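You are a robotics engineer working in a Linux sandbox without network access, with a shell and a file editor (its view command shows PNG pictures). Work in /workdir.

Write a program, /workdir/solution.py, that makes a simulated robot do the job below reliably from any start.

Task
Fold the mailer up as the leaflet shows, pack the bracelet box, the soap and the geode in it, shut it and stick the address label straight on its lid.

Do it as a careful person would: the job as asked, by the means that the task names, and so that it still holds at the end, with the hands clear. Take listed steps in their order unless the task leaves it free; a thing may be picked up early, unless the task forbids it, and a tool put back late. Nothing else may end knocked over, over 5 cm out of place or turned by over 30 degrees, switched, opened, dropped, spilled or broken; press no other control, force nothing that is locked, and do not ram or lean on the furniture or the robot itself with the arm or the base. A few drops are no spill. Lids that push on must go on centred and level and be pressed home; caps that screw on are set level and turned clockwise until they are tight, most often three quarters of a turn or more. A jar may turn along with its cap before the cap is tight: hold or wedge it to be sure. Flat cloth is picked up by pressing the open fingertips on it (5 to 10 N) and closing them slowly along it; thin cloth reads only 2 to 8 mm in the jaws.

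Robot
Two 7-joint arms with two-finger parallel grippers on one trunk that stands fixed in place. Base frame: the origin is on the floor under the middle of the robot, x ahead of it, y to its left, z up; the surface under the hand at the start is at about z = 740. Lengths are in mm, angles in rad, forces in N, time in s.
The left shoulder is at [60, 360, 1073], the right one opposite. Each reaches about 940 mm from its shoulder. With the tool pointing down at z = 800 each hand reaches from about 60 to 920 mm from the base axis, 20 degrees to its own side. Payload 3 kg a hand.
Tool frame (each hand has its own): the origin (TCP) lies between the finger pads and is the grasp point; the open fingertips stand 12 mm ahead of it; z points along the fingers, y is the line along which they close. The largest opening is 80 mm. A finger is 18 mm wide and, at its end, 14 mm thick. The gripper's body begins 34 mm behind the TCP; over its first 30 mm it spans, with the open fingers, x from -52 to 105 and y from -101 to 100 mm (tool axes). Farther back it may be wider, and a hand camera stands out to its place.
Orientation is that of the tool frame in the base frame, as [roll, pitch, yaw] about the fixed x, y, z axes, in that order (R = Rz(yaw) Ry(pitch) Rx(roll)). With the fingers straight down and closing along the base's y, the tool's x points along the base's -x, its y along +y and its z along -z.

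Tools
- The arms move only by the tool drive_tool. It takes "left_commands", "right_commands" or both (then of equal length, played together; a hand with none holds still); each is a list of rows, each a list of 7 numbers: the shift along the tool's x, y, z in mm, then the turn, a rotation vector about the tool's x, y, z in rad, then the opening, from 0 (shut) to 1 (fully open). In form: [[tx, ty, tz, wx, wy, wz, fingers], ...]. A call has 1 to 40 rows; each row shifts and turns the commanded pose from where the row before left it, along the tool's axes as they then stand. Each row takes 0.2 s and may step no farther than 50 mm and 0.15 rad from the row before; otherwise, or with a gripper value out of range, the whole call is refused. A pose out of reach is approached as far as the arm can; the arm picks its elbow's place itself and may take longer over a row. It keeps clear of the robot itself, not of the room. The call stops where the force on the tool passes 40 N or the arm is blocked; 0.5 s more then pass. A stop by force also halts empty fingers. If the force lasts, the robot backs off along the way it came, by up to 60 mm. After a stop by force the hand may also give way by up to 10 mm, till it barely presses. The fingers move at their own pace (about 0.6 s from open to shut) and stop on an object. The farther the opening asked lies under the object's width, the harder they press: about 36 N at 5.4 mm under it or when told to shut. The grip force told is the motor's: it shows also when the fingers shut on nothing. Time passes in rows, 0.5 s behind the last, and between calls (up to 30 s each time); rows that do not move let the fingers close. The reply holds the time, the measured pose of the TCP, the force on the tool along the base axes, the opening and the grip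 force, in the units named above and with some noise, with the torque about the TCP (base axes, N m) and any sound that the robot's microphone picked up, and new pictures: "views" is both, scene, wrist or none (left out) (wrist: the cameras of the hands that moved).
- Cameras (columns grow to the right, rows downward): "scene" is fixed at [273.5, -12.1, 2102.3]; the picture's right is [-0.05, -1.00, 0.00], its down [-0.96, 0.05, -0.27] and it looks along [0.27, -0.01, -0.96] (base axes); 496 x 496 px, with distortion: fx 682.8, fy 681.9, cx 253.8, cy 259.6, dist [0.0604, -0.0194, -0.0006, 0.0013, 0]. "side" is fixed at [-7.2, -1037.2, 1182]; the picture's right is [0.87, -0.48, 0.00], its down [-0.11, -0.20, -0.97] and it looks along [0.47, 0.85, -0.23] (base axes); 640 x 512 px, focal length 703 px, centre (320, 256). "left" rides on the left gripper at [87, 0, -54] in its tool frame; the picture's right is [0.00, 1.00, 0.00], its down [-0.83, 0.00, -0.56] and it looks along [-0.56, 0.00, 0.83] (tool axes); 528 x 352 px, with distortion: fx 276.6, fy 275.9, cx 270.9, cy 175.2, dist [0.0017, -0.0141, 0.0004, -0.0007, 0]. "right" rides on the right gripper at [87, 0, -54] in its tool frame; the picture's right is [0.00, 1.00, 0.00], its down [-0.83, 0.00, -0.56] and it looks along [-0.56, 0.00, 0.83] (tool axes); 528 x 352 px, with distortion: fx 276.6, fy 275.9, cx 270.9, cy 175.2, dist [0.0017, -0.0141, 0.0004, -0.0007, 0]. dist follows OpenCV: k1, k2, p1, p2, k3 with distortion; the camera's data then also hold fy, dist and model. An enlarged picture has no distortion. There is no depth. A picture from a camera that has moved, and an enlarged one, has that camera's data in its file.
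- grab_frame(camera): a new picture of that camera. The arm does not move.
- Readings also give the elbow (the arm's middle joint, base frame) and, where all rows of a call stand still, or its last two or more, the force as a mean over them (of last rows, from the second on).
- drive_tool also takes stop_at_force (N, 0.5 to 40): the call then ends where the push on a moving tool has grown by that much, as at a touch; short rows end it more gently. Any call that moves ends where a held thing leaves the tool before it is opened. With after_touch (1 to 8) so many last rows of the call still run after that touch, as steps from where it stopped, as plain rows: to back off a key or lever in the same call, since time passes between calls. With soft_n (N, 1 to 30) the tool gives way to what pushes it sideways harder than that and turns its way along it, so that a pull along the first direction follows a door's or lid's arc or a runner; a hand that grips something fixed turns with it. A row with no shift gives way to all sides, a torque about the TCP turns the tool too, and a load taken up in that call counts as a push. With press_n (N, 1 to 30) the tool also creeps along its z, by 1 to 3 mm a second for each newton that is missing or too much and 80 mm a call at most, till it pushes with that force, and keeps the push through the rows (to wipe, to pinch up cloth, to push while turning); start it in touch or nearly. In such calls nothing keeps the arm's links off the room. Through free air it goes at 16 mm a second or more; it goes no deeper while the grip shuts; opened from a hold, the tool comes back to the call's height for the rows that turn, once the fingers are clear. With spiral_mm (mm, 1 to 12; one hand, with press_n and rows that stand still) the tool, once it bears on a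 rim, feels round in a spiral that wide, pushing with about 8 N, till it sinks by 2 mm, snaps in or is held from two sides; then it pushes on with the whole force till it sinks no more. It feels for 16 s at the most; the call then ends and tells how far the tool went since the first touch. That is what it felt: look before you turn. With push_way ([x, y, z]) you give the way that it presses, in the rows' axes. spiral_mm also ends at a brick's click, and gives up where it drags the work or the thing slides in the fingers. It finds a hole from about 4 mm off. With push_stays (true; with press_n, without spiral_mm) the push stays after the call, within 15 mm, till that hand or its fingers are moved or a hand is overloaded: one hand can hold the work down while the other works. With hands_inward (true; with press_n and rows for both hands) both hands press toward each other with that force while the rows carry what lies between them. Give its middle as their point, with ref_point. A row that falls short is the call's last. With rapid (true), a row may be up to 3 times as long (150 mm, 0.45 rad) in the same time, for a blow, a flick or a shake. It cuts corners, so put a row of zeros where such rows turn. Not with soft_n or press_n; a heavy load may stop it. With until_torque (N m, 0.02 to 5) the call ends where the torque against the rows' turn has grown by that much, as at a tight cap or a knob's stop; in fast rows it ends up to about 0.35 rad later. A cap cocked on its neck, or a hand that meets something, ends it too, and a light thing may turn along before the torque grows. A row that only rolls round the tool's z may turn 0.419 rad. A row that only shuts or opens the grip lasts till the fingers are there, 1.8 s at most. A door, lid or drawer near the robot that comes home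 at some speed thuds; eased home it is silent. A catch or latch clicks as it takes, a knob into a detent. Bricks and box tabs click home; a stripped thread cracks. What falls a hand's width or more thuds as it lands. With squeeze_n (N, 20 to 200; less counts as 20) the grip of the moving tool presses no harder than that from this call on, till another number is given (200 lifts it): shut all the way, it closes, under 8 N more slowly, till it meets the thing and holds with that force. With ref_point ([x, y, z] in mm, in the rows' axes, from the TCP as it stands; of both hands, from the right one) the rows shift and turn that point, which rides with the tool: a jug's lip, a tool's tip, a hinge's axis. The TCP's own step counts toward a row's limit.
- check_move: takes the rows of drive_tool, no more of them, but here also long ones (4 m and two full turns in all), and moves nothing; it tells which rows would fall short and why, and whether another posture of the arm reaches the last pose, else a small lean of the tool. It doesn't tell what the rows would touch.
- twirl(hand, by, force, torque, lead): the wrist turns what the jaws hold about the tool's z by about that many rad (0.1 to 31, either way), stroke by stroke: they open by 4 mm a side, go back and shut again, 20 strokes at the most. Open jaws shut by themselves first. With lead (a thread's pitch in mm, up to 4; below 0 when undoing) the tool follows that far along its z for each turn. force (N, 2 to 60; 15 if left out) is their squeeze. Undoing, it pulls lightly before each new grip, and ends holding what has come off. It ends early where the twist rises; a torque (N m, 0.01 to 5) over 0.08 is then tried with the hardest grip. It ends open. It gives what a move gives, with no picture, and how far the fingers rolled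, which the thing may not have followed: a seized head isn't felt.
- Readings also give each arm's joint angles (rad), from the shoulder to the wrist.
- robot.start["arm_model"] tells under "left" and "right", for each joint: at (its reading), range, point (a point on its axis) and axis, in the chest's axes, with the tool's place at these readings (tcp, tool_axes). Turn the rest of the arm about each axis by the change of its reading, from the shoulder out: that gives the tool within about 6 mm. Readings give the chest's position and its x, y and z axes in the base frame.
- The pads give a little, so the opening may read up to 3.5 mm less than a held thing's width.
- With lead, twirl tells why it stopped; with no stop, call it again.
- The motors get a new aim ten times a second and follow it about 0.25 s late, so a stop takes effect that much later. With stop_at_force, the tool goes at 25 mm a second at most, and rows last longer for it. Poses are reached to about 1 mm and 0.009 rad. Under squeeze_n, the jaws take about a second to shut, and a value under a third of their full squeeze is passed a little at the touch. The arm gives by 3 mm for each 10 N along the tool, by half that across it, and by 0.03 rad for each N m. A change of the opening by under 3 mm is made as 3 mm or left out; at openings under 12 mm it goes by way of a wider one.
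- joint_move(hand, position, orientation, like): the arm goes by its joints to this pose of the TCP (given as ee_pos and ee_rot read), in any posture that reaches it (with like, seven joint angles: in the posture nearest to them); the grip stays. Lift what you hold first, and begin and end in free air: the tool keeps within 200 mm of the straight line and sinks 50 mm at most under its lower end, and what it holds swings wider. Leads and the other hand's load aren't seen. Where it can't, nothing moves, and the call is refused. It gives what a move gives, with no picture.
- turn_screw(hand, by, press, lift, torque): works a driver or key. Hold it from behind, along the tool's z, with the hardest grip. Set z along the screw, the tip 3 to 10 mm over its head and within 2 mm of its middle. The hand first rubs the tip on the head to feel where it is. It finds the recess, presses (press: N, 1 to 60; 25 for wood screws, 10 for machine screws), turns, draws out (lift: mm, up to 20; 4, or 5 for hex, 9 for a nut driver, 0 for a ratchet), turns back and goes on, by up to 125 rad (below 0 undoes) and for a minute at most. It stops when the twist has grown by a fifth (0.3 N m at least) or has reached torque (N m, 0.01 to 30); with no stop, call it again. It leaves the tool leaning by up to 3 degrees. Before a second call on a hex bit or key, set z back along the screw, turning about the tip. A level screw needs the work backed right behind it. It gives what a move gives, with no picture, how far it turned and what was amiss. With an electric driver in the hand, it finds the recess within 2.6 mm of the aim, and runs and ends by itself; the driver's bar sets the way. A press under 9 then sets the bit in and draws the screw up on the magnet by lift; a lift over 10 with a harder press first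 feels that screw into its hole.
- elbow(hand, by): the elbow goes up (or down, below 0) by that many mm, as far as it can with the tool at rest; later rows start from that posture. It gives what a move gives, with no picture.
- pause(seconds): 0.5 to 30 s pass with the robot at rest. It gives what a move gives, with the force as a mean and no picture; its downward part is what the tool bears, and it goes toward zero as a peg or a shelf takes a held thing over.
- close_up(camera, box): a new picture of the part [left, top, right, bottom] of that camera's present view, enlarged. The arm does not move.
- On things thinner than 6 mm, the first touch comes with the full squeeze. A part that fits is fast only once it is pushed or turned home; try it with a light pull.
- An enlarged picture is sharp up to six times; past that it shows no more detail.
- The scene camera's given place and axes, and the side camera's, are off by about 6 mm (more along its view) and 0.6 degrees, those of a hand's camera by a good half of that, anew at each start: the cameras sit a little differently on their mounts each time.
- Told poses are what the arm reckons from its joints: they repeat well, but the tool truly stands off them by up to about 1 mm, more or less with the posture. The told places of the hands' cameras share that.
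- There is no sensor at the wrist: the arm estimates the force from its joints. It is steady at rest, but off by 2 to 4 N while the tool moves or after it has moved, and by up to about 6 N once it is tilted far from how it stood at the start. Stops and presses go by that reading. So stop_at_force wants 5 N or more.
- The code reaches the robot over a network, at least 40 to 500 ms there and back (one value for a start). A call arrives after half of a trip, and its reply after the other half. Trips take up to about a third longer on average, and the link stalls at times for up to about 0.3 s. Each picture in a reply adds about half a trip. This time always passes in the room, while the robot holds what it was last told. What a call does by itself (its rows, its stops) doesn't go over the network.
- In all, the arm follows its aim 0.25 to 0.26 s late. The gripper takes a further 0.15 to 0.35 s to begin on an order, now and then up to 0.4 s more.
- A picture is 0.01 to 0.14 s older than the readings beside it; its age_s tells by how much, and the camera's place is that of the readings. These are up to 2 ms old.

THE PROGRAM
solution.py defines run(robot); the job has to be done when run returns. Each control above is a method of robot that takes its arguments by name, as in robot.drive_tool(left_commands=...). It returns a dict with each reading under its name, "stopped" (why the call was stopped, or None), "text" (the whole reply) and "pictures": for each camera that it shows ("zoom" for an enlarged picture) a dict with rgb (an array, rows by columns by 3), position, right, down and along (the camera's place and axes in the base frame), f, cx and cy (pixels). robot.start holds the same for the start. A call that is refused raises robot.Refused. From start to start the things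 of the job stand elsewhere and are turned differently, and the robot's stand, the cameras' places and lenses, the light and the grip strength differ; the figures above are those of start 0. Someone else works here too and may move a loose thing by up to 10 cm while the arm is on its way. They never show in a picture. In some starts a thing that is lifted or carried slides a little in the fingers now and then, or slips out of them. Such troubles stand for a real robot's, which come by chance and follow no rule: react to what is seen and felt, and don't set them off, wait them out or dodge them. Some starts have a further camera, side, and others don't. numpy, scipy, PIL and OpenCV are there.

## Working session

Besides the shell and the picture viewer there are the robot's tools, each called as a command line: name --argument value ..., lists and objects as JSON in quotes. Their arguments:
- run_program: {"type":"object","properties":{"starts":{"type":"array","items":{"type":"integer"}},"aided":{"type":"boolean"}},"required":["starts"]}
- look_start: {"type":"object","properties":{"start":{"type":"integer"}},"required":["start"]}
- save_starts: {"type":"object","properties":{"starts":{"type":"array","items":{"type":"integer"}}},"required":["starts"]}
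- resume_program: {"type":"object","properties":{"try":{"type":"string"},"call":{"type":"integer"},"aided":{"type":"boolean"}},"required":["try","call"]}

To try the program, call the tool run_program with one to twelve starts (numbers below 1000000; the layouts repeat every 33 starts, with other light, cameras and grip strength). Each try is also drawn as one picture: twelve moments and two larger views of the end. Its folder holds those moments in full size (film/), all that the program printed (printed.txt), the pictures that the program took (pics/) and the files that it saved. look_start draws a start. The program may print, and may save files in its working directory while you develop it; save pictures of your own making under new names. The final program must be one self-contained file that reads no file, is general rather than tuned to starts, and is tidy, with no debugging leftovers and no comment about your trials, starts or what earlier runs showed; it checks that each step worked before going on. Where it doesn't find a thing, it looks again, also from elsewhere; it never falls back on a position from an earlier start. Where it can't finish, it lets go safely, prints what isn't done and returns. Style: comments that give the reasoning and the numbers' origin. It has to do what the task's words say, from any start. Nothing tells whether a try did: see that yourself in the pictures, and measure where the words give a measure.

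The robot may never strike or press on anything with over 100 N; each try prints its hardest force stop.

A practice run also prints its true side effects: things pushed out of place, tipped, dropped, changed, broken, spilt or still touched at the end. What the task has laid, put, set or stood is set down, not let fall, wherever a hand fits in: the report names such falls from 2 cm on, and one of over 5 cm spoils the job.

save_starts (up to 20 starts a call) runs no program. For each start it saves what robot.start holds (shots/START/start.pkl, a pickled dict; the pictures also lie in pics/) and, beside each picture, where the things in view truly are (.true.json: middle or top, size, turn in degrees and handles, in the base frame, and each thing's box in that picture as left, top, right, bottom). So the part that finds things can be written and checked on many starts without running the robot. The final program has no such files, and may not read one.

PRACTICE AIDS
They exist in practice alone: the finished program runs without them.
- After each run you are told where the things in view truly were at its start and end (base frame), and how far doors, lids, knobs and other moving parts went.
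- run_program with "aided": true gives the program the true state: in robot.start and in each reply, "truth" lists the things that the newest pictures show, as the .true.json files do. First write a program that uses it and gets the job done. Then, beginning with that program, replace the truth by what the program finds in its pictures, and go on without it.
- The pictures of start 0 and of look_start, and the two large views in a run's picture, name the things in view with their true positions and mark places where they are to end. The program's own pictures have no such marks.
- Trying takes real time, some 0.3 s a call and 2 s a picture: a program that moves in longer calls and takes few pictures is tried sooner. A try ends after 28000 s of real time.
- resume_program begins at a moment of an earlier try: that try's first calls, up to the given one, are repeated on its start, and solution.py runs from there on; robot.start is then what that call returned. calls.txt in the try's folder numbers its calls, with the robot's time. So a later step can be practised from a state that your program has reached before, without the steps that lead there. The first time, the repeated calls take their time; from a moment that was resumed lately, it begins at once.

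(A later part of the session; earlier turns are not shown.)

```bash
cd /workdir && sed -n 1,480p src/e_steps.py
```

```text
# ---------------------------------------------------------------- the job

# Where each good is set down (u, v), how high the fingertips then are, and whether it is held across its length.
# The knuckles must stay 3 mm off the side walls, the hand's body over them, and the fingers over the bracelet box.
PACKING = {'bracelet box': (-24., 3., 20.5, False), 'soap': (22., 28., 25., True), 'geode': (25., -18., 25., True)}
PACKING_LEAN = 12.                      # toward the robot, so that the hand stays off the open lid
SIDE_VIEW = (105, 46, 420)
LOW_VIEW = (90, 32, 330)                # shows a lid that stands ajar
ROLLING_ELBOWS = 100.                   # the hands work farther apart on the side walls than on the others
TOUCH = 8.                              # N, twice the error of the force reading in motion
GOODS_GRIP = 20.                        # N, the least there is: the bracelet box is a light carton


class Job:
    """The steps of the leaflet.

    A crease springs back to about 0.6 of the angle it was held at for five seconds, so whatever is to stand
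    square is folded to 140 degrees or more. The box weighs little and follows any finger that slides on it,
    so one hand holds it while the other folds, or the two push against each other."""

    def __init__(self, robot):
        self.robot = robot
        self.room = Room()
        self.arms = Arms(robot, self.room)
        self.cameras = {name: Camera(name) for name in ('scene', *HANDS)}
        self.overview = self.places = self.in_use = self.skew = None
        self.others = []                # what the mailer's state would be if the last moves have failed
        self.carried = None             # the good in the left hand, its pose in the tool frame and where its mark was seen there
        self.loose = set()              # the creases whose angles are followed in the pictures
        self.creased = set()            # the ears that have been overfolded for the full time

    # ------------------------------------------------------------ looking

    def frame(self):
        return frame_of(self.room.mailer)

    def angle(self, name):
        return self.room.mailer.get(name, 0.)

    def is_at(self, place, distance, turn):
        x, y, yaw = (self.room.mailer[key] - value for key, value in self.places[place].items())
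        return np.hypot(x, y) < distance and abs(wrap(yaw)) < turn

    def expect(self, changes):
        """Notes what a move should have done. The next look weighs that against the state before it."""
        self.others = self.others or [self.room.mailer]
        self.room.mailer = {**self.room.mailer, **changes}
        self.loose |= set(changes) & set(PANELS)

    def view(self, camera, around=None):
        """A new picture; for the scene camera, of the 700 mm around a place if one is given."""
        if around is None:
            picture = self.robot.grab_frame(camera=camera)['pictures'][camera]
        else:
            pixel, depth = self.overview.project(around)
            size = np.array(self.overview.shape[::-1]) - 1
            half = min(350 * self.overview.focal[0] / depth, size.min() / 2)
            pixel = np.clip(pixel, half, size - half)
            picture = self.robot.close_up(camera=camera, box=[int(c) for c in (*pixel - half, *pixel + half)])['pictures']['zoom']
        return View(picture, self.cameras[camera], np.vstack([self.arms.balls(hand, False) for hand in HANDS]))

    def stand_by(self, **places):
        """Takes hands to where their cameras see the mailer: bearing on the hand's own side, elevation, distance."""
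        target = middle_of(self.room.mailer) * [1, 1, 0] + [0, 0, TABLE + 45]
        self.arms.travel({hand: camera_pose(hand, target, OUTWARD[hand] * turn, *rest) for hand, (turn, *rest) in places.items()},
                         {hand: 80. for hand in places if self.arms.load[hand] is None})
        for hand in places:
            self.arms.straighten(hand)

    def look(self, hands=HANDS, held=False, also=None):
        """Measures the mailer anew. Where the other hand holds it, only its folds can have changed."""
        spread = {name: 3. if name.endswith('top') else 12. for name in sorted(self.loose)}     # a wall's top is too narrow to see
        spread.update({} if held else {'x': 12., 'y': 12., 'yaw': 5.})
        more = []
        if also:
            self.stand_by(**dict.fromkeys(hands, also))
            more = [self.view(hand) for hand in hands]
        for place in (SIDE_VIEW, (125, 52, 420), (85, 56, 420)):
            self.stand_by(**dict.fromkeys(hands, place))
            views = [self.view('scene', middle_of(self.room.mailer))] + [self.view(hand) for hand in hands] + more
            guesses = [self.room.mailer] + self.others
            if not self.loose:
                guesses += filter(None, [find_blank(views)])
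            state = follow(views, guesses, spread)
            if state:
                self.room.mailer, self.others = state, []
                return views
        raise Trouble('the mailer is not seen as it should be')

    def scan(self):
        """Pictures of the whole table, each set from elsewhere than the last."""
        for x, y, turn in ((430, 330, 180), (420, 180, 200), (520, 470, 150), (600, 260, 180)):
            self.arms.travel({hand: tip([x, OUTWARD[hand] * y, TABLE + 320], down(OUTWARD[hand] * turn)) for hand in HANDS},
                             dict.fromkeys(HANDS, 80.))
            yield [self.view(camera) for camera in self.cameras]

    def note_good(self, name, views):
        place = spot_good(views, name)
        if place is not None:
            seen = [frame for frame in (measure_good(view, name, place) for view in views[::-1]) if frame is not None]
            self.room.goods[name] = seen[0] if seen else flat(*place, 0)
        return place is not None

    def survey(self, attempt):
        """Finds everything, and corrects the cameras' places on the flat blank, seen from several sides."""
        room, cameras = self.room, list(self.cameras.values())
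        spread = {'x': 20., 'y': 20., 'yaw': 5.}
        for views in self.scan():
            self.overview = views[0]
            blank = find_blank(views)
            if blank:
                break
        else:
            raise Trouble('the mailer is not found')
        room.mailer = fit_edges(views, blank, spread, cameras)[0]
        far, aside, near, behind = (90, 38, 470), (70, 45, 430), (140, 58, 230), (180, 66, 420)
        for left, right in ((behind, far), (near, aside), (far, behind), (aside, near), (SIDE_VIEW, SIDE_VIEW)):
            self.stand_by(left=left, right=right)
            views += [self.view(hand) for hand in HANDS]
        views.append(self.view('scene'))
        room.mailer = fit_edges(views, room.mailer, spread, cameras)[0]
        if min(agreement([view], room.mailer) for view in views[3:]) < .85:
            raise Trouble('the mailer moved while it was being measured')
        scans = self.scan()
        while True:
            labels = [label for label in map(find_label, views) if label is not None]
            if all([self.note_good(name, views) for name in GOODS]) and labels:
                break
            more = next(scans, None)
            if more is None:
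                raise Trouble('not all of the goods and the label are found')
            views += more
        room.label = max(labels, key=lambda a: sum(np.linalg.norm((a - b)[:2, 3]) < 25 for b in labels))      # most views agree on it
        room.chart(views)
        self.places = work_places(room)
        return True

    # ------------------------------------------------------------ the goods

    def grasp_of(self, name, good, packing):
        """The pose and opening with the most room around the fingers."""
        lengthwise = packing and PACKING[name][3]
        arm = good[:2, 3] - SHOULDER['left']
        lean = ramp(np.linalg.norm(arm), 770, 0, 815, 8, 900, 28)       # leaning back gains reach
        options = []
        for camera in bearing(good[:, int(lengthwise)]) + np.array([90, 270]):
            R = down(camera, camera, PACKING_LEAN) if packing and not self.in_box(good) else down(camera, bearing(-arm), lean)
            P = tip([*good[:2, 3], TABLE + (17.5 if self.in_box(good) else 9)], R)
            for spare in (22, 12):
                opening = min(80., GOODS[name][lengthwise] + spare)
                balls = balls_at(P, opening)
                gap = (np.minimum(self.room.goods_gaps(balls[:, :3], name), self.room.fixed_gaps(balls[:, :3])) - balls[:, 3]).min()
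                options.append((min(gap, 6) + spare / 10 - max(abs(wrap(camera - 170)) - 80, 0), P, opening))
        return max(options, key=lambda option: option[0])[1:]

    def in_box(self, good):
        u, v = (np.linalg.inv(self.frame()) @ good)[:2, 3]
        return self.angle('front') > 45 and abs(u) < 85 and abs(v) < 53

    def seek_good(self, name):
        for views in self.scan():
            if self.note_good(name, views):
                return
        raise Trouble(f'the {name} is not found')

    def take(self, name, packing):
        """Picks a good up with the left hand, looking at it again from just above, as it may have been moved."""
        room, arms = self.room, self.arms
        if name not in room.goods:
            self.seek_good(name)
        for height in (120, 120, 150, 100, 170):
            thought = room.goods[name]
            grasp, opening = self.grasp_of(name, thought, packing)
            arms.travel({'left': raised(grasp, height + 60 * self.in_box(thought))}, {'left': 80.})
            good = measure_good(self.view('left'), name, thought[:2, 3])
            if good is None:
                self.seek_good(name)
                continue
            room.goods[name] = good
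            if np.linalg.norm(good[:2, 3] - thought[:2, 3]) < 15 and abs(wrap(bearing(good[:, 0]) - bearing(thought[:, 0]), -90, 180)) < 35:
                break
        else:
            raise Trouble(f'the {name} is not seen well enough to be taken')
        grasp, opening = self.grasp_of(name, good, packing)
        del room.goods[name]
        arms.travel({'left': raised(grasp, 70 if self.in_box(good) else 35)}, {'left': opening})
        arms.move({'left': grasp}, 5, stop_at_force=TOUCH)
        arms.grip('left', 0., squeeze_n=GOODS_GRIP)
        if not GOODS[name][0] - 8 < arms.opening('left') < GOODS[name][1] + 8:
            arms.grip('left', opening)
            raise Trouble(f'the {name} is not in the jaws')
        held = np.linalg.inv(grasp) @ good
        self.carried = name, held, self.mark_in_hand(name, held)
        arms.load['left'] = np.c_[apply(held, [[0, s * (GOODS[name][1] / 2 - 22), 14] for s in SIDE]), [28, 28]]
        arms.move({'left': raised(grasp, 75 if self.in_box(good) else 50)})

    def mark_in_hand(self, name, held):
        """Where the middle of a held good's coloured mark lies along the tool's x, the only way the jaws leave it free."""
        P, view = self.arms.pose('left'), self.view('left')
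        points = apply(P @ held, plane((0, 0), 60, 1., GOODS[name][2]))
        mark = largest_patch(ndimage.binary_closing(view.sample(mark_of(view, name), points) > .5, iterations=3))
        return (points[mark].mean(0) - P[:3, 3]) @ P[:3, 0] if mark.sum() > 120 else np.nan

    def slid_by(self):
        """How far the carried good has slid in the fingers, as a level shift."""
        name, held, mark = self.carried
        if self.arms.opening('left') < GOODS[name][0] - 8:
            raise Trouble(f'the {name} slipped out of the fingers')
        slid = np.nan_to_num(self.mark_in_hand(name, held) - mark)
        return np.r_[unit(bearing(self.arms.pose('left')[:, 0])), 0] * slid * (abs(slid) > 2.5)     # less may be a change of light

    def put(self, path):
        """Brings the carried good down along the path, or till it touches, and opens the jaws just enough."""
        arms, above = self.arms, self.arms.aim['left'][2, 3]
        try:
            arms.move({'left': path}, 5, stop_at_force=TOUCH)
        except Knock:
            if arms.pose('left')[2, 3] > path[-1][2, 3] + 10:
                raise
        arms.load['left'] = self.carried = None
        arms.grip('left', arms.opening('left') + 8)
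        arms.move({'left': raised(arms.aim['left'], above - arms.aim['left'][2, 3])})

    def park(self):
        """Sets the carried good down out of the way, turned so that the hand can take it again with its camera toward the robot."""
        (name, held, _), arms = self.carried, self.arms
        spot = parking_place(self.room, name, arms.pose('left')[:2, 3], self.in_use)
        yaws = (0, 180) if PACKING[name][3] else (90, -90)
        place = min((flat(*spot, yaw) for yaw in yaws), key=lambda frame: (frame @ np.linalg.inv(held))[:2, 0] @ unit(-45))
        arms.travel({'left': raised(place @ np.linalg.inv(held), 40)})
        self.room.goods[name] = moved(place, self.slid_by())
        self.put([raised(place @ np.linalg.inv(held), 1)])

    def clear_ground(self, attempt):
        """Moves the goods that lie on the blank, in the way of the folding or at the end of the arm's reach."""
        room = self.room
        self.in_use = ground_in_use(room, plan_slides(room, room.mailer, self.places['walls'], False), self.places)
        for name in sorted(GOODS, key=lambda name: -room.goods[name][1, 3] if name in room.goods else -1e4):
            if name not in room.goods:
                self.seek_good(name)
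            place = room.goods[name][:2, 3]
            cell = tuple(np.rint((place - room.GRID[0, 0, :2]) / room.CELL).astype(int))
            if self.in_use[cell] < np.hypot(*GOODS[name][:2]) / 2 + 12 or np.linalg.norm(place - SHOULDER['left']) > 765:
                self.take(name, False)
                self.park()
        self.look()
        return True

    def lies_well(self, name, good):
        """Whether a good is in the box and clear of where the lid's wings and tuck flap come down."""
        short, long, _ = GOODS[name]
        outline = [[short / 2 * cos(a), long / 2 * sin(a), 0] for a in range(0, 360, 15)] if name == 'geode' else [
            [s * short / 2, t * long / 2, 0] for s in SIDE for t in SIDE]
        u, v, _ = apply(np.linalg.inv(self.frame()) @ good, outline).T
        return np.abs(u).max() < 81 and v.min() > -50 and v.max() < 60

    def pack(self, name):
        """The bracelet box goes on the left, the soap behind on the right and the geode in front of it."""
        room, arms = self.room, self.arms
        u, v, z, lengthwise = PACKING[name]
        self.stand_by(right=SIDE_VIEW)
        if name not in room.goods:
            self.seek_good(name)
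        if self.lies_well(name, room.goods[name]):
            del room.goods[name]
            return True
        self.take(name, True)
        self.look(['right'])
        M = self.frame()
        # Each comes down 4 mm nearer the front than it is to lie, clear of the wall or good behind it.
        path = [M @ tip([u, v - back, z], down(-90, -90, PACKING_LEAN)) for back in (4 * lengthwise, 0)]
        arms.travel({'left': raised(path[0], 70)})
        slid = self.slid_by()
        if np.linalg.norm(slid) > 12:
            raise Trouble(f'the {name} has slid too far in the fingers')
        arms.move({'left': raised(moved(path[0], -slid), 70)})
        self.put([moved(P, -slid) for P in path])
        if name == 'bracelet box':
            # With a finger on its left it could not be set near the wall, so it is pushed there.
            beside, there = (M @ tip([middle + GOODS[name][0] / 2 + 14, v, 17.5], down(-90)) for middle in (u + 7, -45))
            arms.travel({'left': raised(beside, 60)}, {'left': 0.})
            arms.move({'left': beside}, 5, stop_at_force=TOUCH)
            arms.move({'left': there}, 4)
            arms.move({'left': [moved(there, 5 * M[:3, 0]), raised(there, 60)]})
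        arms.travel({'left': M @ tip([u, v + 25, 200], down(-90))}, {'left': 80.})
        good = measure_good(self.view('left'), name, apply(M, [u, v, 0])[:2], TABLE + CARD)
        if good is None:
            raise Trouble(f'the {name} is not seen in the box')
        if not self.lies_well(name, good):
            room.goods[name] = good
        return name not in room.goods

    # ------------------------------------------------------------ the flat blank

    def slide_blank(self, attempt):
        """Slides the blank between the two hands until its lid lies to the left.

        Only so can the arms reach under the front wall and the lid, each from its own side."""
        room, arms = self.room, self.arms
        for _ in range(5):
            if self.is_at('walls', 10, 4):
                return True
            pair, stop = plan_slides(room, room.mailer, self.places['walls'])[0]
            M = self.frame()
            apart = {hand: M @ P for hand, P in squeezing(pair, -9).items()}
            arms.travel({hand: raised(P, 28) for hand, P in apart.items()}, SQUEEZE_JAWS)
            higher = arms.feel({hand: apart[hand] for hand, point in zip(apart, pair) if apply(M, [*point, 0])[0] > room.edge + 15})
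            if max(higher.values(), default=0) > 2.2:
                raise Trouble('a finger came down on the card')

            def squeeze(frames, push, z=1.1):
                return {hand: [raised(frame @ P, z + higher.get(hand, .5)) for frame in frames]
                        for hand, P in squeezing(pair, push).items()}
            arms.move(squeeze([M], -9))
            arms.move(squeeze([M], 2.5), 3)                 # about 4 N from each side
            frames = between(room.mailer, stop, int(abs(wrap(stop['yaw'] - room.mailer['yaw'])) / 3) + 2)
            self.expect(stop)
            arms.move(squeeze(frames, 2.5), 12)
            arms.move(squeeze(frames[-1:], -7), 4)
            arms.move(squeeze(frames[-1:], -7, 28))
            self.look()
        return False

    # ------------------------------------------------------------ front and back wall

    def hold(self, hand, place, depth, opening=80., pull=0., elbow=0.):
        """Presses the mailer on the table with about 2.3 N for each mm of depth, and pulls along v with 2 N for each mm.

        The table's friction bears only 9 N, so the pull takes up half of the push that is to come."""
        self.arms.travel({hand: raised(place, 28)}, {hand: opening}, elbow)
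        self.arms.land({hand: place}, depth)
        if pull:
            self.arms.move({hand: moved(self.arms.aim[hand], pull * self.frame()[:3, 1])}, 1.5)

    def ease(self, hand, dz):
        """Aims a hand that presses at where it stands, `dz` higher."""
        self.arms.move({hand: raised(moved(self.arms.aim[hand], self.arms.give(hand)), dz)}, 4)

    def let_go(self, hand):
        self.ease(hand, 1)
        self.arms.move({hand: raised(self.arms.aim[hand], 26)})

    def lift_edge(self, hand, crease, way, length, attempt):
        """No finger gets under flat card. So one presses on the cut edge and carries it up by friction,
        along the panel's own arc, to 46 degrees. The panel then stays some 20 degrees up."""
        arms, M = self.arms, self.frame()

        def at(angle, push):
            return M @ at_edge(crease, way, length, angle, push)
        arms.travel({hand: raised(at(0, -7), 28)}, {hand: 80.})
        M = raised(M, arms.feel({hand: raised(at(0, -7), -.6)})[hand] - .2)
        arms.move({hand: at(0, -7)})
        outward = way * M[:3, 1]
        for push in (3.5, 5, 6.5):
            arms.move({hand: at(0, push)}, 1.5)
            if arms.give(hand) @ outward > 1.5:
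                break
        M = moved(M, outward * (arms.give(hand) @ outward - push))      # the edge is where the finger stopped
        push = min(4.2 + .5 * attempt, 5.2)                            # 9 N or more
        arms.move({hand: [at(angle, push) for angle in (0, 3, 7, 12, 18, 24, 30, 36, 41, 46 + 2 * attempt)]})
        arms.pause(2)
        arms.move({hand: [at(38, push), at(30, push), at(28, -10), raised(at(28, -14), 20)]})

    def fold_front(self, attempt):
        arms, M = self.arms, self.frame()
        self.hold('left', M @ holding(10, 1, 23), 11, pull=-2, elbow=ELBOWS_OUT)
        if self.angle('front') < 14:
            self.lift_edge('right', -54, -1, WALL_LENGTH, attempt)
            self.expect({'front': 20.})
            self.look(['right'], held=True)
        if self.angle('front') >= 14:
            first = max(16.5, self.angle('front') - 10)
            arms.travel({'right': raised(M @ under_front(first, 26, 8, 74), 15)}, {'right': 80.}, ELBOWS_OUT)
            arms.move({'right': [M @ under_front(first, 26, 8, length) for length in (72, 58.5)]}, 5)
            self.expect({'front': 81.})
            arms.move({'right': [M @ under_front(angle, ramp(angle, 20, 26, 60, 35, 130, 40), ramp(angle, 20, 8, 140, 12))
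                                 for angle in np.linspace(first + 6, 140, 17)]})
            arms.pause(5)
            arms.move({'right': [M @ under_front(angle, 35, 10) for angle in (130, 115, 100, 85, 70)] + [M @ under_front(62, 35, 0, 80)]})
        self.let_go('left')
        self.look()
        return self.angle('front') > 72

    def curl_tuck(self, attempt):
        """Raises the far end of the lid so that fingers get under it on their way to the back wall."""
        self.hold('right', self.frame() @ holding(155, -1, 22), 12, pull=2)
        self.lift_edge('left', 215.5, 1, TUCK_LENGTH, attempt)
        self.expect({'tuck': 23.})
        self.let_go('right')
        self.look()
        return self.angle('tuck') > 16

    def fold_back(self, attempt):
        """Lifts the lid until the back wall's crease has taken a set, then pushes on the back wall itself.

        A finger that slides across a crease catches in it, so it lets go and starts again in between."""
        arms, M = self.arms, self.frame()

        def push(*points):
            arms.move({'left': [M @ under_back(*point) for point in points]}, 12)
        self.hold('right', M @ holding(-28, -1, 18), 12, pull=2, elbow=ELBOWS_OUT)
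        if self.angle('back') < 33:
            if self.angle('back') < 12:
                arms.travel({'left': M @ underneath(287, 32, 1, 24)}, {'left': 80.}, ELBOWS_OUT)
                arms.move({'left': [M @ underneath(v, z, 1, 24) for v, z in ((276, 20), (273, 10), (260, 10))]}, 6)
            else:
                arms.travel({'left': M @ under_back(self.angle('back') - 6, 250)}, {'left': 80.}, ELBOWS_OUT)
            angles = [angle for angle in (5, 8, 12, 18, 24, *range(32, 89, 7)) if angle > self.angle('back') - 8]
            self.expect({'back': 42., 'lid': 0., 'tuck': 22.})
            push(*((angle, ramp(angle, 5, 205, 12, 198, 30, 189, 60, 182)) for angle in angles))
            arms.pause(4)
            push(*((angle, 182) for angle in (78, 66, 54, 42, 32)), (26, 240))
            self.look(['left'], held=True)
        if self.angle('back') >= 33:
            nose = WALL_LENGTH * unit(self.angle('back')) + LID_LENGTH * unit(self.angle('back') + self.angle('lid'))
            first = min(bearing(nose) - 9, 45)
            arms.travel({'left': M @ under_back(first, 235)}, {'left': 80.}, ELBOWS_OUT)
            self.expect({'back': 74., 'lid': -22., 'tuck': 22.})
            push(*((angle, 125) for angle in np.linspace(first, 82, 8)), (84, 100, 45), (84, 72, 45), (92, 62, 45),
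                 (100, 54, 45), (108, 52, 45), (116, 51, 45), (124, 50, 45), (131, 49, 42), (136, 48, 40))
            arms.pause(5)
            push(*((angle, 48, 42) for angle in (128, 115, 100, 85, 70)), (50, 70, 42), (30, 125), (22, 230))
        self.let_go('right')
        self.look()
        return self.angle('back') > 62 and self.angle('front') > 70

    def move_box(self, place):
        """Takes the front wall as a handle and draws the box to a work place, its lid away from the robot."""
        room, arms = self.room, self.arms
        if self.is_at(place, 25, 8):
            return True
        handle = tip([25, -54, 43], down(180))       # card that covers the whole pad may cling to it when it is let go
        arms.travel({'right': raised(self.frame() @ handle, 50)}, {'right': 60.})
        arms.move({'right': self.frame() @ handle}, 8)
        arms.grip('right', 0., squeeze_n=20)
        if arms.opening('right') < 1:
            raise Trouble('the front wall is not in the jaws')
        start, goal = room.mailer, self.places[place]
        self.expect(goal)
        turns = np.linspace(start['yaw'], goal['yaw'], int(abs(start['yaw'] - goal['yaw']) / 3) + 2)
        arms.move({'right': [flat(goal['x'], goal['y'], yaw) @ handle for yaw in turns]}, 12)
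        arms.grip('right', 60.)
        arms.move({'right': raised(arms.aim['right'], 50)})
        self.look()
        return self.is_at(place, 25, 8)

    # ------------------------------------------------------------ ears and side walls

    def hold_flap(self, s):
        self.hold(HAND_ON[s], self.frame() @ tip([s * 178, 0, CARD], down(90 - 90 * s)), 12)

    def fold_ears(self, s):
        """One hand holds the far side flap down, the other folds the two ears in."""
        self.hold_flap(-s)
        for name, fold in ((SIDE[s] + 'back ear', self.push_back_ear), (SIDE[s] + 'front ear', self.turn_front_ear)):
            if name not in self.creased or self.angle(name) < 72:
                fold(s, name)
                self.creased.add(name)
                self.look([HAND_ON[s]])
        self.let_go(HAND_ON[-s])
        return min(self.angle(SIDE[s] + name) for name in EARS.values()) > 72

    def push_back_ear(self, s, name):
        arms, M, hand = self.arms, self.frame(), HAND_ON[s]
        first = max(0., self.angle(name) - 15)
        start = M @ behind_ear(s, first, 16)
        arms.travel({hand: moved(start, s * 25 * M[:3, 0])}, {hand: 0.})
        arms.move({hand: start})
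        self.expect({name: 82.})
        arms.move({hand: [M @ behind_ear(s, angle) for angle in np.linspace(first, 140, 11)]})
        arms.pause(5)
        arms.move({hand: [M @ behind_ear(s, angle) for angle in (125, 110, 95, 80, 65)]})
        arms.move({hand: moved(arms.aim[hand], s * 40 * M[:3, 0] + [0, 0, 60])})

    def turn_front_ear(self, s, name):
        """A push on a front ear would fold its wall instead, so it is pinched and turned about its crease."""
        arms, M, hand = self.arms, self.frame(), HAND_ON[s]
        first = np.clip(self.angle(name), 0, 70)
        arms.travel({hand: raised(M @ astride_ear(s, first), 40)}, {hand: 70.})
        arms.move({hand: M @ astride_ear(s, first)}, 8)
```

```bash
cd /workdir && sed -n 480,890p src/e_steps.py; cat src/f_run.py
```

```text
        arms.move({hand: M @ astride_ear(s, first)}, 8)
        arms.grip(hand, 0., squeeze_n=20)
        if arms.opening(hand) < 1:
            raise Trouble(f'the {name} is not in the jaws')
        self.expect({name: 85.})
        arms.move({hand: [M @ astride_ear(s, angle) for angle in np.linspace(first, 144, 14)]})
        arms.pause(5)
        arms.move({hand: [M @ astride_ear(s, angle) for angle in (130, 115, 100, 88)]})
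        arms.grip(hand, 30.)
        arms.move({hand: raised(arms.aim[hand], 45)})

    def raise_flaps(self, attempt):
        """Lifts both side flaps by their tips at once, so that the two pushes cancel.

        The first lift only curls the tips up; the second takes them with the fingers' flat sides."""
        arms, M = self.arms, self.frame()
        shift = dict.fromkeys(HANDS, np.zeros(3))

        def both(points, step=10.):
            arms.move({HAND_ON[s]: [moved(M @ beside_flap(s, *point), shift[HAND_ON[s]]) for point in points] for s in SIDE}, step)

        def by_edge(angle, push):
            return 93 + (120.2 - push) * cos(angle) + .9 * sin(angle), 1.5 + (120.2 - push) * sin(angle) - .9 * cos(angle)

        def by_side(angle):
            return (93 + ramp(angle, 2, 118, 15, 116.5, 40, 117, 90, 118) * cos(angle) + 1.5 * sin(angle),
                    118 * sin(angle) - ramp(angle, 2, 3.5, 40, 4, 70, 4.5))
        arms.travel({HAND_ON[s]: M @ beside_flap(s, 222, 28) for s in SIDE}, dict.fromkeys(HANDS, 80.))
        higher = arms.feel({HAND_ON[s]: M @ beside_flap(s, 222, 0) for s in SIDE})
        shift = {hand: np.array([0, 0, higher[hand] - .2]) for hand in HANDS}
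        both([by_edge(0, -8)])
        both([by_edge(0, 3)], 2)
        for s in SIDE:                  # the tips are where the fingers stopped
            give = arms.give(HAND_ON[s]) @ M[:3, 0] * s
            shift[HAND_ON[s]] += s * M[:3, 0] * np.clip(give - 3 - .5 * attempt, -2.5, 1.5)
        self.expect({SIDE[s] + name: angle for s in SIDE for name, angle in (('outer', 33.), ('top', 10.), ('inner', 4.))})
        both([by_edge(angle, 3) for angle in (0, 2, 5, 9, 14, 19)])
        arms.pause(1)
        both([by_edge(14, 3), by_edge(9, 3), by_edge(6, -8), (222, 8)])
        both([(222, 1)], 1.5)
        both([(211, 1)], 2)
        both([by_side(angle) for angle in (4, 7, 11, 15, 20, 25, 30, 36, 42, 48, 54, 61, 68, 75)], 15)
        arms.pause(3)
        both([by_side(angle) for angle in (65, 55, 45, 38)] + [(215, 62), (230, 80)], 15)
        self.look()
        return all(self.flap_height(s) > 50 for s in SIDE)

    def flap_height(self, s):
        return past_flap_tip(*(self.angle(SIDE[s] + name) for name in FLAP), 0, 0)[1]

    def draw_ears(self, s):
        """Presses a fingertip on the top corner of each ear on one side and draws the two together.

        That stands front and back wall square, which they don't by themselves, and holds the box."""
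        arms, M, hand = self.arms, self.frame(), HAND_ON[s]
        frames = panel_frames({**self.room.mailer, 'x': 0., 'y': 0., 'yaw': 0.})
        back, front = (apply(frames[SIDE[s] + name], [s * EAR_CORNER[0], t * EAR_CORNER[1], CARD / 2]) for t, name in EARS.items())
        u, v, z = (back + front) / 2 - [0, 0, TABLE]
        start = np.array([v, z, np.clip(back[1] - front[1] - 14, 44, 80)])
        square = np.array([0, 55, 44])                  # the corners of square walls lie 55 high and 59 apart
        self.hold(hand, M @ on_side(s, abs(u), v, z), 5, start[2], elbow=ROLLING_ELBOWS)
        pressed = arms.aim[hand][:3, 3] - (M @ on_side(s, abs(u), v, z))[:3, 3]
        for share in (.25, .5, .75, 1):
            v, z, opening = start + share * (square - start)
            arms.move({hand: moved(M @ on_side(s, abs(u), v, z), (1 + share) * pressed)}, 1.5, {hand: opening})
        self.expect({'front': 86., 'back': 86.})

    def roll_over(self, s, v):
        """Stands a side wall up and folds its inner wall down over the ears, ending with the jaws astride both."""
        arms, M, hand = self.arms, self.frame(), HAND_ON[s]
        folds = [self.angle(SIDE[s] + name) for name in FLAP]

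        def flap(*folds, lean=20):
            return M @ beside_flap(s, *past_flap_tip(*folds, lean), lean, v=v)
        if sum(folds[1:]) < 70:
            # Under a low flap the hand leans less, or its outer finger would meet the table.
            entry = flap(folds[0] - 6, *folds[1:], 18, lean=ramp(self.flap_height(s), 35, 0, 65, 15))
            arms.travel({hand: moved(entry, s * 30 * M[:3, 0])}, elbows=ROLLING_ELBOWS)
            arms.move({hand: entry})
            arms.move({hand: [flap(*point) for point in (
                (35, 10, 4, 18), (45, 13, 5, 18), (53, 16, 6, 18), (60, 18, 6, 18), (68, 20, 7, 17), (75, 22, 7, 17), (83, 24, 8, 16),
                (90, 26, 8, 16), (91, 33, 10, 15), (91, 42, 13, 15), (91, 47, 15, 14), (91, 53, 20, 14)) if point[0] > folds[0]]}, 12)
        else:                           # it was rolled before and has sprung open
            over = M @ beside_flap(s, 48, 70, 24, v=v)
            arms.travel({hand: over @ pose([0, 0, -60])}, elbows=ROLLING_ELBOWS)
            arms.move({hand: over}, 6)
        self.expect_wall(s)
        # As the jaws narrow, the outer finger comes in beside the wall and the inner one folds the flap down.
        for opening in (60., 48., 38.):
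            arms.move({hand: M @ beside_flap(s, 48, 70, 24, opening, v)}, 5, {hand: opening})
        if arms.opening(hand) > 45:
            raise Trouble(f'the {SIDE[s]}flap is wedged between the fingers')
        arms.move({hand: [M @ beside_flap(s, u, z, lean, 38, v) for u, z, lean in ((45, 55, 12), (44, 40, 0), (44, 18, 0))]}, 4)

    def expect_wall(self, s):
        names = [SIDE[s] + name for name in FLAP]
        self.expect(dict.fromkeys(names, 90.))
        self.others.append({**self.room.mailer, **dict(zip(names, (52., 46., 58.)))})       # rolled and sprung open

    def roll_side(self, s):
        """One hand holds the box; the other rolls a side wall and presses its tabs into their slots."""
        arms, M, hand, v = self.arms, self.frame(), HAND_ON[s], -8

        def astride(u, z):
            return M @ tip([s * u, v, z], down(-90))
        self.stand_by(**{hand: SIDE_VIEW})
        second = self.side_stands(-s)
        if second:
            self.hold(opposite(hand), M @ on_side(-s, 89, -28, WALL_TOP), 10, 0., elbow=ROLLING_ELBOWS)
        else:
            self.draw_ears(-s)          # the wall's top only passes the ears of square walls
        if self.side_stands(s):         # from an earlier try; not being home, it may have sprung open meanwhile
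            self.expect_wall(s)
            self.look([hand], held=True)
        if self.side_stands(s):
            arms.travel({hand: astride(80, 95)}, {hand: 50.}, ROLLING_ELBOWS)
            self.expect_wall(s)
            arms.move({hand: astride(80, 18)}, 4, stop_at_force=TOUCH)
        else:
            self.roll_over(s, v)
        self.ease(opposite(hand), 3 if second else -1.5)        # the jaws centre the box, which would jolt a hand that pressed on it
        arms.move({hand: astride(84, 18)}, 8, {hand: 26.})
        palm, home = astride(89.5, WALL_TOP - PALM), False
        for _ in range(5):
            # The tabs scrape over the base on their way to the slots. That takes a firm squeeze, or several.
            arms.move({hand: astride(89.5, 18)}, 8, {hand: 0.}, squeeze_n=75)
            arms.pause(.5)
            if arms.opening(hand) < 11:         # outer wall, ear and inner wall are 10 mm together
                arms.grip(hand, 0., squeeze_n=20)
                arms.land({hand: palm}, 9)      # the fingers drag the tabs into the slots' mouths ...
                arms.grip(hand, 13.5)
                arms.move({hand: raised(arms.aim[hand], -2)}, 1)        # ... and the palm presses them home
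                home = arms.pose(hand)[2, 3] - palm[2, 3] < 1.2
                arms.move({hand: astride(89.5, 18)}, 4)
            if home:
                break
            arms.grip(hand, 26.)
        arms.grip(hand, 80.)                # wide, or a wall that springs open would be lifted along
        arms.move({hand: astride(89.5, 95)})
        self.let_go(opposite(hand))
        self.look()
        return home and self.side_stands(s)

    def side_stands(self, s):
        return self.angle(SIDE[s] + 'outer') > 83 and self.angle(SIDE[s] + 'top') + self.angle(SIDE[s] + 'inner') > 150

    def press_side(self, s):
        """Presses a wall's top with about 25 N. It is home where the fingers sink to the wall's height."""
        arms, hand = self.arms, HAND_ON[s]
        top = self.frame() @ tip([s * 88, 0, 62], down(-90, -90, 8))
        arms.travel({hand: raised(top, 25)}, {hand: 0.})
        arms.land({hand: top}, 12)
        home = arms.pose(hand)[2, 3] - top[2, 3] < 1.5
        self.let_go(hand)
        return home

    def seat_sides(self, attempt):
        home = []
        for s in (1, -1):
            home.append(self.press_side(s))
            self.stand_by(**{HAND_ON[s]: SIDE_VIEW})
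        self.room.mailer.update({SIDE[s] + name: angle for s in SIDE for name, angle in (
            ('outer', 90.), ('top', 93.), ('inner', 87.), ('front ear', 90.), ('back ear', 90.))}, front=90., back=90.)
        self.loose = {'lid', 'tuck'}
        self.look()
        return all(home)

    # ------------------------------------------------------------ the lid

    def fold_tuck(self, attempt):
        """Presses the tuck flap's edge toward the lid's crease. The push goes down into the box, so it needs no holding."""
        self.look()
        arms, M = self.arms, self.frame()
        chord = LID_LENGTH * unit(0) + TUCK_LENGTH * unit(self.angle('tuck'))
        length, slope = np.linalg.norm(chord), 90 + self.angle('lid') + bearing(chord)

        def at(angle, distance):
            return M @ tip([0, *(LID_CREASE + distance * unit(angle))], down(180))
        arms.travel({'left': at(slope, length + 25)}, {'left': 0.})
        arms.move({'left': at(slope, length + 4)}, 8)
        arms.move({'left': at(slope, length - 4)}, 2)
        self.expect({'tuck': 91., 'lid': -22.})
        arms.move({'left': [at(ramp(distance, 100, 92, length, slope), distance) for distance in np.linspace(length - 4, 75, 20)]}, 4)
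        arms.pause(5)
        arms.move({'left': at(92, 150)})
        self.look()
        return self.angle('tuck') > 80

    def fold_wing(self, s):
        """One hand stands the lid upright and presses on its top edge, the other sweeps the wing in."""
        arms, M, hand = self.arms, self.frame(), HAND_ON[s]
        other, name, slope = opposite(hand), SIDE[s] + 'wing', 90 + self.angle('lid')

        def on_nose(angle, dz):
            return raised(M @ tip([0, *(LID_CREASE + 105.5 * unit(angle))], down(-90)), dz)
        self.hold(other, on_nose(slope, 0), 2)
        arms.move({other: [on_nose(angle, -3) for angle in np.linspace(slope, 88, 5)]}, 8)
        arms.move({other: on_nose(88, -9)}, 2)
        self.expect({'lid': -2.})
        first = max(0., self.angle(name) - 15)
        arms.travel({hand: moved(M @ at_wing(s, first, 15), s * 40 * M[:3, 0])}, {hand: 0.})
        self.expect({name: 89.})
        arms.move({hand: [M @ at_wing(s, first, 15)] + [M @ at_wing(s, angle) for angle in np.linspace(first, 153, 13)]})
        arms.pause(5)
        arms.move({hand: [M @ at_wing(s, angle) for angle in (140, 120, 100, 80)] + [moved(M @ at_wing(s, 80), s * 50 * M[:3, 0])]}, 12)
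        self.let_go(other)
        self.expect({'lid': -13.})
        self.look()
        return self.angle(name) > 80

    def lower_lid(self, attempt):
        """Draws the lid forward with a fingertip pressed on its top edge: a level push would slide the box."""
        arms, M, rise = self.arms, self.frame(), 90 - self.angle('lid')

        def on_nose(angle, gap):        # with the rear one of the open fingers
            return M @ tip([0, *(LID_CREASE + (105.5 + gap) * unit(180 - angle) - [47, 0])], down(180))
        arms.travel({'left': raised(on_nose(rise, 0), 28)}, {'left': 80.})
        arms.land({'left': on_nose(rise, 0)}, 3)
        self.expect({'lid': 30.})
        arms.move({'left': [on_nose(angle, ramp(angle, 54, -1, 75, -3)) for angle in np.linspace(rise, 35, 11)]}, 8)
        arms.pause(4)
        arms.move({'left': [on_nose(angle, -1) for angle in (42, 50, 58, 66)] + [on_nose(70, 10), raised(on_nose(70, 10), 20)]}, 8)
        self.look()
        return self.angle('lid') > 15

    def shut_lid(self, attempt):
        """With one finger on the lid and one on the tuck flap, bends the flap in so that it passes the front wall."""
        arms, M = self.arms, self.frame()
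        rise, tuck = 94 - self.angle('lid'), self.angle('tuck')
        if rise > 20:
            start = M @ astride_nose(max(rise, 48), tuck, 45)[0]
            arms.travel({'left': start @ pose([0, 0, -45])}, {'left': 45.})
            arms.move({'left': start})
            self.expect({'lid': 90., 'tuck': 90., 'left wing': 90., 'right wing': 90.})
            arms.move({'left': [M @ astride_nose(angle, tuck, 45)[0] for angle in np.linspace(max(rise, 48), 46, 4)]}, 6)
            for rises, tuck in (((42,), 100), ((37, 32, 27, 22, 17), 115)):
                opening = astride_nose(30, tuck)[1]
                arms.move({'left': [M @ astride_nose(angle, tuck)[0] for angle in rises]}, 3, {'left': opening})
            lean = np.degrees(np.arccos(-arms.aim['left'][2, 2]))
            arms.move({'left': [M @ astride_nose(angle, tuck, opening, tilt)[0]
                                 for angle, tilt in ((15, .7 * lean), (13, .3 * lean), (11, 0), (8, -8))]}, 3)
            arms.move({'left': M @ astride_nose(-6, tuck, opening, -8)[0]}, 2)
            self.let_go('left')
        self.expect({'lid': 90.})
        self.hold('left', M @ tip([0, -25, LID_TOP], down(180)), 7, 0.)
        arms.pause(5)
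        self.let_go('left')
        self.look(also=LOW_VIEW)
        return self.is_shut()

    def is_shut(self):
        return min(self.angle(name) for name in ('lid', 'tuck', 'left wing', 'right wing')) > 80

    # ------------------------------------------------------------ the label

    def seek_label(self):
        room = self.room
        for turn, elevation, distance in ((200, 68, 240), (240, 62, 300), (170, 70, 380)):
            self.arms.travel({'right': camera_pose('right', room.label[:3, 3], bearing(room.label[:, 0]) + turn, elevation, distance)}, {'right': 80.})
            view = self.view('right')
            label = find_label(view)
            if label is not None:
                finer = find_label(view, label[:2, 3], 80)
                return label if finer is None else finer
        return None

    def peel_label(self, attempt):
        """Pinches the corner that stands out of the feeder, from the right, and peels the label up."""
        room, arms = self.room, self.arms
        label = self.seek_label()
        if label is None:
            raise Trouble('the label is not seen on the feeder')
        room.label = label

        self.skew = next((skew for skew in range(0, 40, 5) if reach_left('right', label @ at_label(skew, 55, 14)) > 15), 40)

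        def at(back, z):
            return label @ at_label(self.skew, back, z)
        arms.travel({'right': at(55, 14)}, {'right': 24.})
        arms.move({'right': [at(32, 2), at(-2, -1.5)]}, 6)        # the lower finger passes 4 mm under the label's edge
        arms.move({'right': at(-1.5, 4)}, 2)
        arms.move({'right': at(-1, 7)}, 2, {'right': 14.})
        arms.move({'right': at(0, 10)}, 2, {'right': 0.}, squeeze_n=20)
        arms.move({'right': [at(4, 18), at(8, 30)]}, 3)
        arms.move({'right': [at(14, 45), at(20, 60), at(25, 80), at(30, 110)]}, 5)
        arms.load['right'] = np.array([[-19, 0, 35, 28], [-19, 0, 68, 30]], float)
        if find_label(self.view('scene', label[:3, 3]), label[:2, 3], 80) is None:
            return True
        arms.load['right'] = None
        return False

    def on_lid(self, hand, u, v=LABEL_PLACE[1]):
        """The edge of closed fingertips on the shut lid, each hand leant to its own side."""
        side = 180 if hand == 'left' else 0
        return self.frame() @ tip([u, v, LID_TOP], down(side, side, 45 if hand == 'left' else 25), x=8)

    def label_on_lid(self, views):
        """How the label lies off its place on the lid, or None if it is not there."""
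        return next((patch for view in views for patch in white_patches(view, self.frame() @ LABEL_ON_LID, 90)), None)

    def label_in_hand(self):
        """How the label sits in the right hand's fingers, off the way it was meant to be pinched."""
        meant = self.arms.pose('right') @ np.linalg.inv(at_label(self.skew, 2, 0, 90))
        for side, elevation in ((90, 48), (120, 55), (70, 40)):
            self.arms.travel({'left': camera_pose('left', meant[:3, 3], side, elevation, 270)}, {'left': 80.})
            for patch in white_patches(self.view('left'), meant, 75):
                return patch
        raise Trouble('the label is not seen in the fingers')

    def lay_label(self, attempt):
        """The glue would pull the lid up and drag the box, so the left hand holds the lid and then the label."""
        arms = self.arms
        if self.label_on_lid(self.look(['left'])) is not None and arms.load['right'] is None:
            return True
        arms.travel({'right': raised(self.frame() @ laying_label(self.skew, 52), 28)})
        M = self.frame() @ LABEL_ON_LID @ np.linalg.inv(LABEL_ON_LID @ self.label_in_hand())

        def at(*place):
            return M @ laying_label(self.skew, *place)
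        self.hold('left', self.on_lid('left', -72), 5, 0.)
        arms.move({'right': raised(at(52), 28)}, 6)
        arms.move({'right': at(52)}, 6)
        arms.load['right'] = None
        arms.move({'right': [at(height) for height in (47, 42, 36, 30, 24, 18)]}, 2.5)
        pin = self.on_lid('left', *(LABEL_PLACE + [-32, 20 * sin(self.skew)]))
        arms.move({'left': [raised(self.on_lid('left', -72), 12), raised(pin, 12)]}, 8)
        arms.land({'left': pin}, 5)
        arms.move({'right': at(20)}, 2, {'right': 13.})
        arms.move({'right': at(20, 30)}, 1.5)
        arms.move({'right': at(55, 60)})
        self.let_go('left')
        return True

    def smooth_label(self, attempt):
        """Wipes the label down from its fixed end, in lanes as wide as the closed fingers."""
        arms = self.arms
        self.look()
        self.hold('left', self.on_lid('left', -72), 8, 0.)
        for v in LABEL_PLACE[1] + np.array([0, -13, 13]):
            start, end = (self.on_lid('right', LABEL_PLACE[0] + u, v) for u in (-41, 47))
            arms.travel({'right': raised(start, 15)}, {'right': 0.})
            higher = arms.feel({'right': start})['right']
            arms.move({'right': raised(end, higher - 2.5)}, 5)
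            arms.move({'right': raised(end, 15)}, 5)
        self.let_go('left')
        label = self.label_on_lid(self.look(also=LOW_VIEW))
        return self.is_shut() and label is not None and abs(bearing(label[:, 0])) < 5

    # ------------------------------------------------------------ the order of the steps

    def steps(self):
        """What is to be done, at which work place, how, and in how many tries at most."""
        return [
            ('find the things', None, self.survey, 3),
            ('clear the ground', None, self.clear_ground, 6),
            ('slide the blank into place', None, self.slide_blank, 6),
            ('fold the front wall', 'walls', self.fold_front, 5),
            ('raise the end of the lid', 'walls', self.curl_tuck, 5),
            ('fold the back wall', 'walls', self.fold_back, 4),
            ('turn the box', None, lambda attempt: self.move_box('sides'), 3),
            ('fold the right ears', 'sides', lambda attempt: self.fold_ears(1), 4),
            ('fold the left ears', 'sides', lambda attempt: self.fold_ears(-1), 4),
            ('raise the side flaps', 'sides', self.raise_flaps, 5),
            ('roll the right wall', 'sides', lambda attempt: self.roll_side(1), 4),
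            ('roll the left wall', 'sides', lambda attempt: self.roll_side(-1), 4),
            ('press the side walls home', None, self.seat_sides, 3),
            ('draw the box to the middle', None, lambda attempt: self.move_box('lid'), 3),
            *((f'pack the {name}', 'lid', lambda attempt, name=name: self.pack(name), 5) for name in PACKING),
            ('fold the tuck flap', 'lid', self.fold_tuck, 4),
            ('fold the left wing', 'lid', lambda attempt: self.fold_wing(-1), 3),
            ('fold the right wing', 'lid', lambda attempt: self.fold_wing(1), 3),
            ('lower the lid', None, self.lower_lid, 3),
            ('shut the lid', None, self.shut_lid, 4),
            ('peel the label off', None, self.peel_label, 4),
            ('lay the label on the lid', None, self.lay_label, 2),
            ('smooth the label down', None, self.smooth_label, 2)]

    def recover(self):
        """Gets the hands clear, puts down what is carried and finds the mailer again."""
        arms = self.arms
        if self.carried and arms.opening('left') < GOODS[self.carried[0]][0] - 8:
            self.room.goods.pop(self.carried[0], None)
            arms.load['left'] = self.carried = None
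        arms.withdraw()
        if self.carried:
            self.park()
        if self.places:
            self.look()

    def attempt(self, what, place, step, tries):
        for attempt in range(tries):
            try:
                if self.others:         # what the last moves did has not been seen yet
                    self.look()
                if place and not self.is_at(place, 35, 12):
                    self.slide_blank(attempt) if self.angle('front') < 45 else self.move_box(place)
                if step(attempt):
                    return True
                print(f'{what}: not right yet')
            except (Trouble, self.robot.Refused) as trouble:
                print(f'{what}: {trouble}')
                try:
                    self.recover()
                except (Trouble, self.robot.Refused) as further:
                    print(f'{what}: {further}')
        return False
def run(robot):
    job = Job(robot)
    steps = job.steps()
    for index, step in enumerate(steps):
        if not job.attempt(*step):
            with suppress(Trouble, robot.Refused):
                job.recover()
            print('Not done:', ', '.join(what for what, *_ in steps[index:]))
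            return
    print('Done: the mailer is folded, packed, shut and labelled.')
```

```bash
cd /workdir && grep -n "out of reach" runs/098_start*/log.txt | cut -c1-420 | head -40; cat dev/lg.sh; cat dev/after.sh; cat dev/gaps3.py
```

```text
runs/098_start11/log.txt:291:305 571s fold_ears:1718>turn_front_ear:1750 move 5 |r [590.8  49.6 814.7] F[-2  0 -1] o29.7 right hand out of reach, approached as far as the arm can: row 4 (row 4: the arm would meet the other arm; short by 9.0 mm and 0.0 rad)
runs/098_start11/log.txt:295:308 574s recover:2124 withdraw 11 |r [589.9  49.7 814.6] F[-2 -1 -1] o69.6 e-35 right hand out of reach, approached as far as the arm can: row 1 (row 1: the arm would meet the other arm; short by 4.0 mm and 0.0 rad)
runs/098_start16/log.txt:274:289 503s fold_ears:1718>turn_front_ear:1750 move 5 |r [535.4  40.2 813.7] F[0 0 1] o29.7 right hand out of reach, approached as far as the arm can: row 4 (row 4: the arm would meet the other arm; short by 9.0 mm and 0.0 rad)
runs/098_start16/log.txt:278:292 506s recover:2124 withdraw 11 |r [535.4  40.5 814.7] F[ 1 -2  1] o69.7 e-43 right hand out of reach, approached as far as the arm can: row 1 (row 1: the arm would meet the other arm; short by 4.0 mm and 0.0 rad)
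runs/098_start18/log.txt:280:298 558s fold_ears:1718>turn_front_ear:1750 move 5 |r [455.5  39.6 807.9] F[-2  2  0] o29.7 right hand out of reach, approached as far as the arm can: row 3 (row 3: the arm would meet the other arm; short by 8.0 mm and 0.0 rad)
runs/098_start18/log.txt:284:301 562s recover:2124 withdraw 11 |r [455.6  40.  808.2] F[-2  1 -1] o69.7 e-64 right hand out of reach, approached as far as the arm can: row 1 (row 1: the arm would meet the other arm; short by 5.0 mm and 0.0 rad)
runs/098_start18/log.txt:317:340 635s fold_ears:1718>turn_front_ear:1750 move 5 |r [454.   39.6 809. ] F[-1  0 -2] o29.7 right hand out of reach, approached as far as the arm can: row 3 (row 3: the arm would meet the other arm; short by 8.0 mm and 0.0 rad)
runs/098_start18/log.txt:321:343 638s recover:2124 withdraw 11 |r [453.7  39.5 809.2] F[-1  1 -2] o69.7 e67 right hand out of reach, approached as far as the arm can: row 1 (row 1: the arm would meet the other arm; short by 5.0 mm and 0.0 rad)
runs/098_start18/log.txt:352:380 708s fold_ears:1718>turn_front_ear:1750 move 5 |r [453.2  40.4 808.6] F[-2  0 -1] o29.7 right hand out of reach, approached as far as the arm can: row 3 (row 3: the arm would meet the other arm; short by 8.0 mm and 0.0 rad)
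runs/098_start18/log.txt:356:383 711s recover:2124 withdraw 11 |r [452.6  40.2 808.4] F[-2  0  0] o69.7 e34 right hand out of reach, approached as far as the arm can: row 1 (row 1: the arm would meet the other arm; short by 5.0 mm and 0.0 rad)
runs/098_start18/log.txt:386:419 780s fold_ears:1718>turn_front_ear:1750 move 5 |r [452.7  40.2 810.2] F[-1  1 -1] o30.0 right hand out of reach, approached as far as the arm can: row 3 (row 3: the arm would meet the other arm; short by 6.0 mm and 0.0 rad)
runs/098_start18/log.txt:390:422 783s recover:2124 withdraw 11 |r [452.3  40.5 810.9] F[-1  1  0] o69.9 e45 right hand out of reach, approached as far as the arm can: row 1 (row 1: the arm would meet the other arm; short by 4.0 mm and 0.0 rad)
#!/bin/bash
# lg.sh RUN[_startS] [STEP...]: summary of a run's log, or all calls of some steps
f=$(ls -d /workdir/runs/${1/\//_start}* | head -1)/log.txt; [[ $1 == */* ]] && f=/workdir/runs/${1/\//_start}/log.txt; shift
if [ -z "$1" ]; then grep -E "^====|LOOK|TROUBLE|RESULT False|STOP|SURVEY|heard|out of reach" $f | sed -E 's/np.float64//g; s/the force on the tool passed its limit//; s/ +/ /g; s/ \(from call ([0-9]+), ([0-9]+) s.*/ @\1 \2s/; s/lbe=90 lfe=90 //; s/rbe=90 rfe=90 //; s/lo=90 lt=93[^ ]* li=87[^ ]* //; s/ro=90 rt=93[^ ]* ri=87[^ ]* //; s/F=90 B=90 //; s/\[[0-9.]+s /[/' | cut -c1-${W:-230}
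else for s in "$@"; do awk -v s="$s" '/^====/{p=($2==s)} p' $f | grep -v -E "grab_frame|close_up|CHECK|stand_by" | sed -E 's/ +/ /g; s/\[ /[/g; s/^([0-9]+) [0-9]+s [a-z_]+:/\1 /; s/>[a-z_]+:/>/g; s/ o80.0//g; s/([0-9]{3})\.[0-9]? /\1 /g' | cut -c1-${W:-200}; done; fi
#!/bin/bash
# after.sh RUN/START STEP [lines] : log from the first trouble of a step on
awk -v s="==== $2 " 'index($0,s)==1{f=1} f&&/TROUBLE|RESULT False/{g=1} g{print}' /workdir/runs/${1/\//_start}/log.txt | grep -v "grab_frame\|close_up\|joint_move\|stand_by" | sed -E 's/[a-z_]+:([0-9]+)/\1/g; s/<lambda>:[0-9]+>//g; s/the force on the tool.*//; s/  +/ /g; s/\[ /[/g' | cut -c1-${W:-150} | head -n ${3:-40}
exec(open('/workdir/dev/man.py').read())
def mk(cams,tos,leans):
    def f(s, angle, gap=0.):
        camera, lean_to, lean, z, offset = (np.interp(angle, (0, 45, 90, 135), values) for values in (cams,tos,leans, (34, 34, 30, 22), (21, 16, 16, 15)))
        if s < 0: camera, lean_to = 180 - camera, 180 - lean_to
        u, v = np.array([90, 54 + .14 * z]) + 38 * unit(-angle) + (offset + gap) * unit(90 - angle)
        return tip([s * u, v, z], down(camera, lean_to, lean))
    return f
def clear(f,B,L):
    res=[]
    for a in (0,20,45,70,90,115,140):
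        st={'x':0,'y':0,'yaw':0,'back':B,'lid':L,'front':81,'tuck':22,'right back ear':a}
        b=balls_at(flat(0,0,0)@f(1,a),0); g=[]
        for n,(fr,half) in zip(panel_frames(st),panel_boxes(st)):
            if n in('lid','right wing','back','tuck','front','right front ear'): g.append(((box_distance(fr,half,b[:,:3])-b[:,3]).min(),n))
        res.append('%3d%s'%(min(g)[0],min(g)[1].split()[-1][0]))
    return ' '.join(res)
def ear(f,s,M):
    h=HAND_ON[s]; st=M@f(s,0,16); H0=moved(st,s*25*M[:3,0])
    q=arrive_at(h,M,H0,0,True)
    path=[st]+[M@f(s,a) for a in np.linspace(0,140,8)]+[M@f(s,a) for a in (110,80,65)]
    qs=np.array(track(h,q,path)); lo,hi=np.transpose(st0['arm_model'][h]['range'])
    return 'q6 '+' '.join('%5.2f'%x for x in qs[[1,3,5,8],5])+' q5 %.1f..%.1f lim %.2f'%(qs[:,4].min(),qs[:,4].max(),min((qs-lo).min(),(hi-qs).min()))
if __name__=='__main__':
  for args in (((-45,-60,-75,-90),(-25,-30,-50,-70),(40,38,25,25)),
             ((-45,-60,-75,-90),(-10,-15,-30,-50),(40,36,22,14)),
             ((-45,-60,-75,-90),(0,0,-20,-50),(40,36,20,12)),):
    f=mk(*args); print(args)
    for B,L in ((66,-28),(72,-20),(78,-10),(82,0)): print('  ',B,L,clear(f,B,L))
    for x,y in ((470,-30),(470,200),(570,200),(540,60),(610,-30)):
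        M=flat(x,y,-90); print('    ',x,y,'L',ear(f,-1,M),'| R',ear(f,1,M))
```

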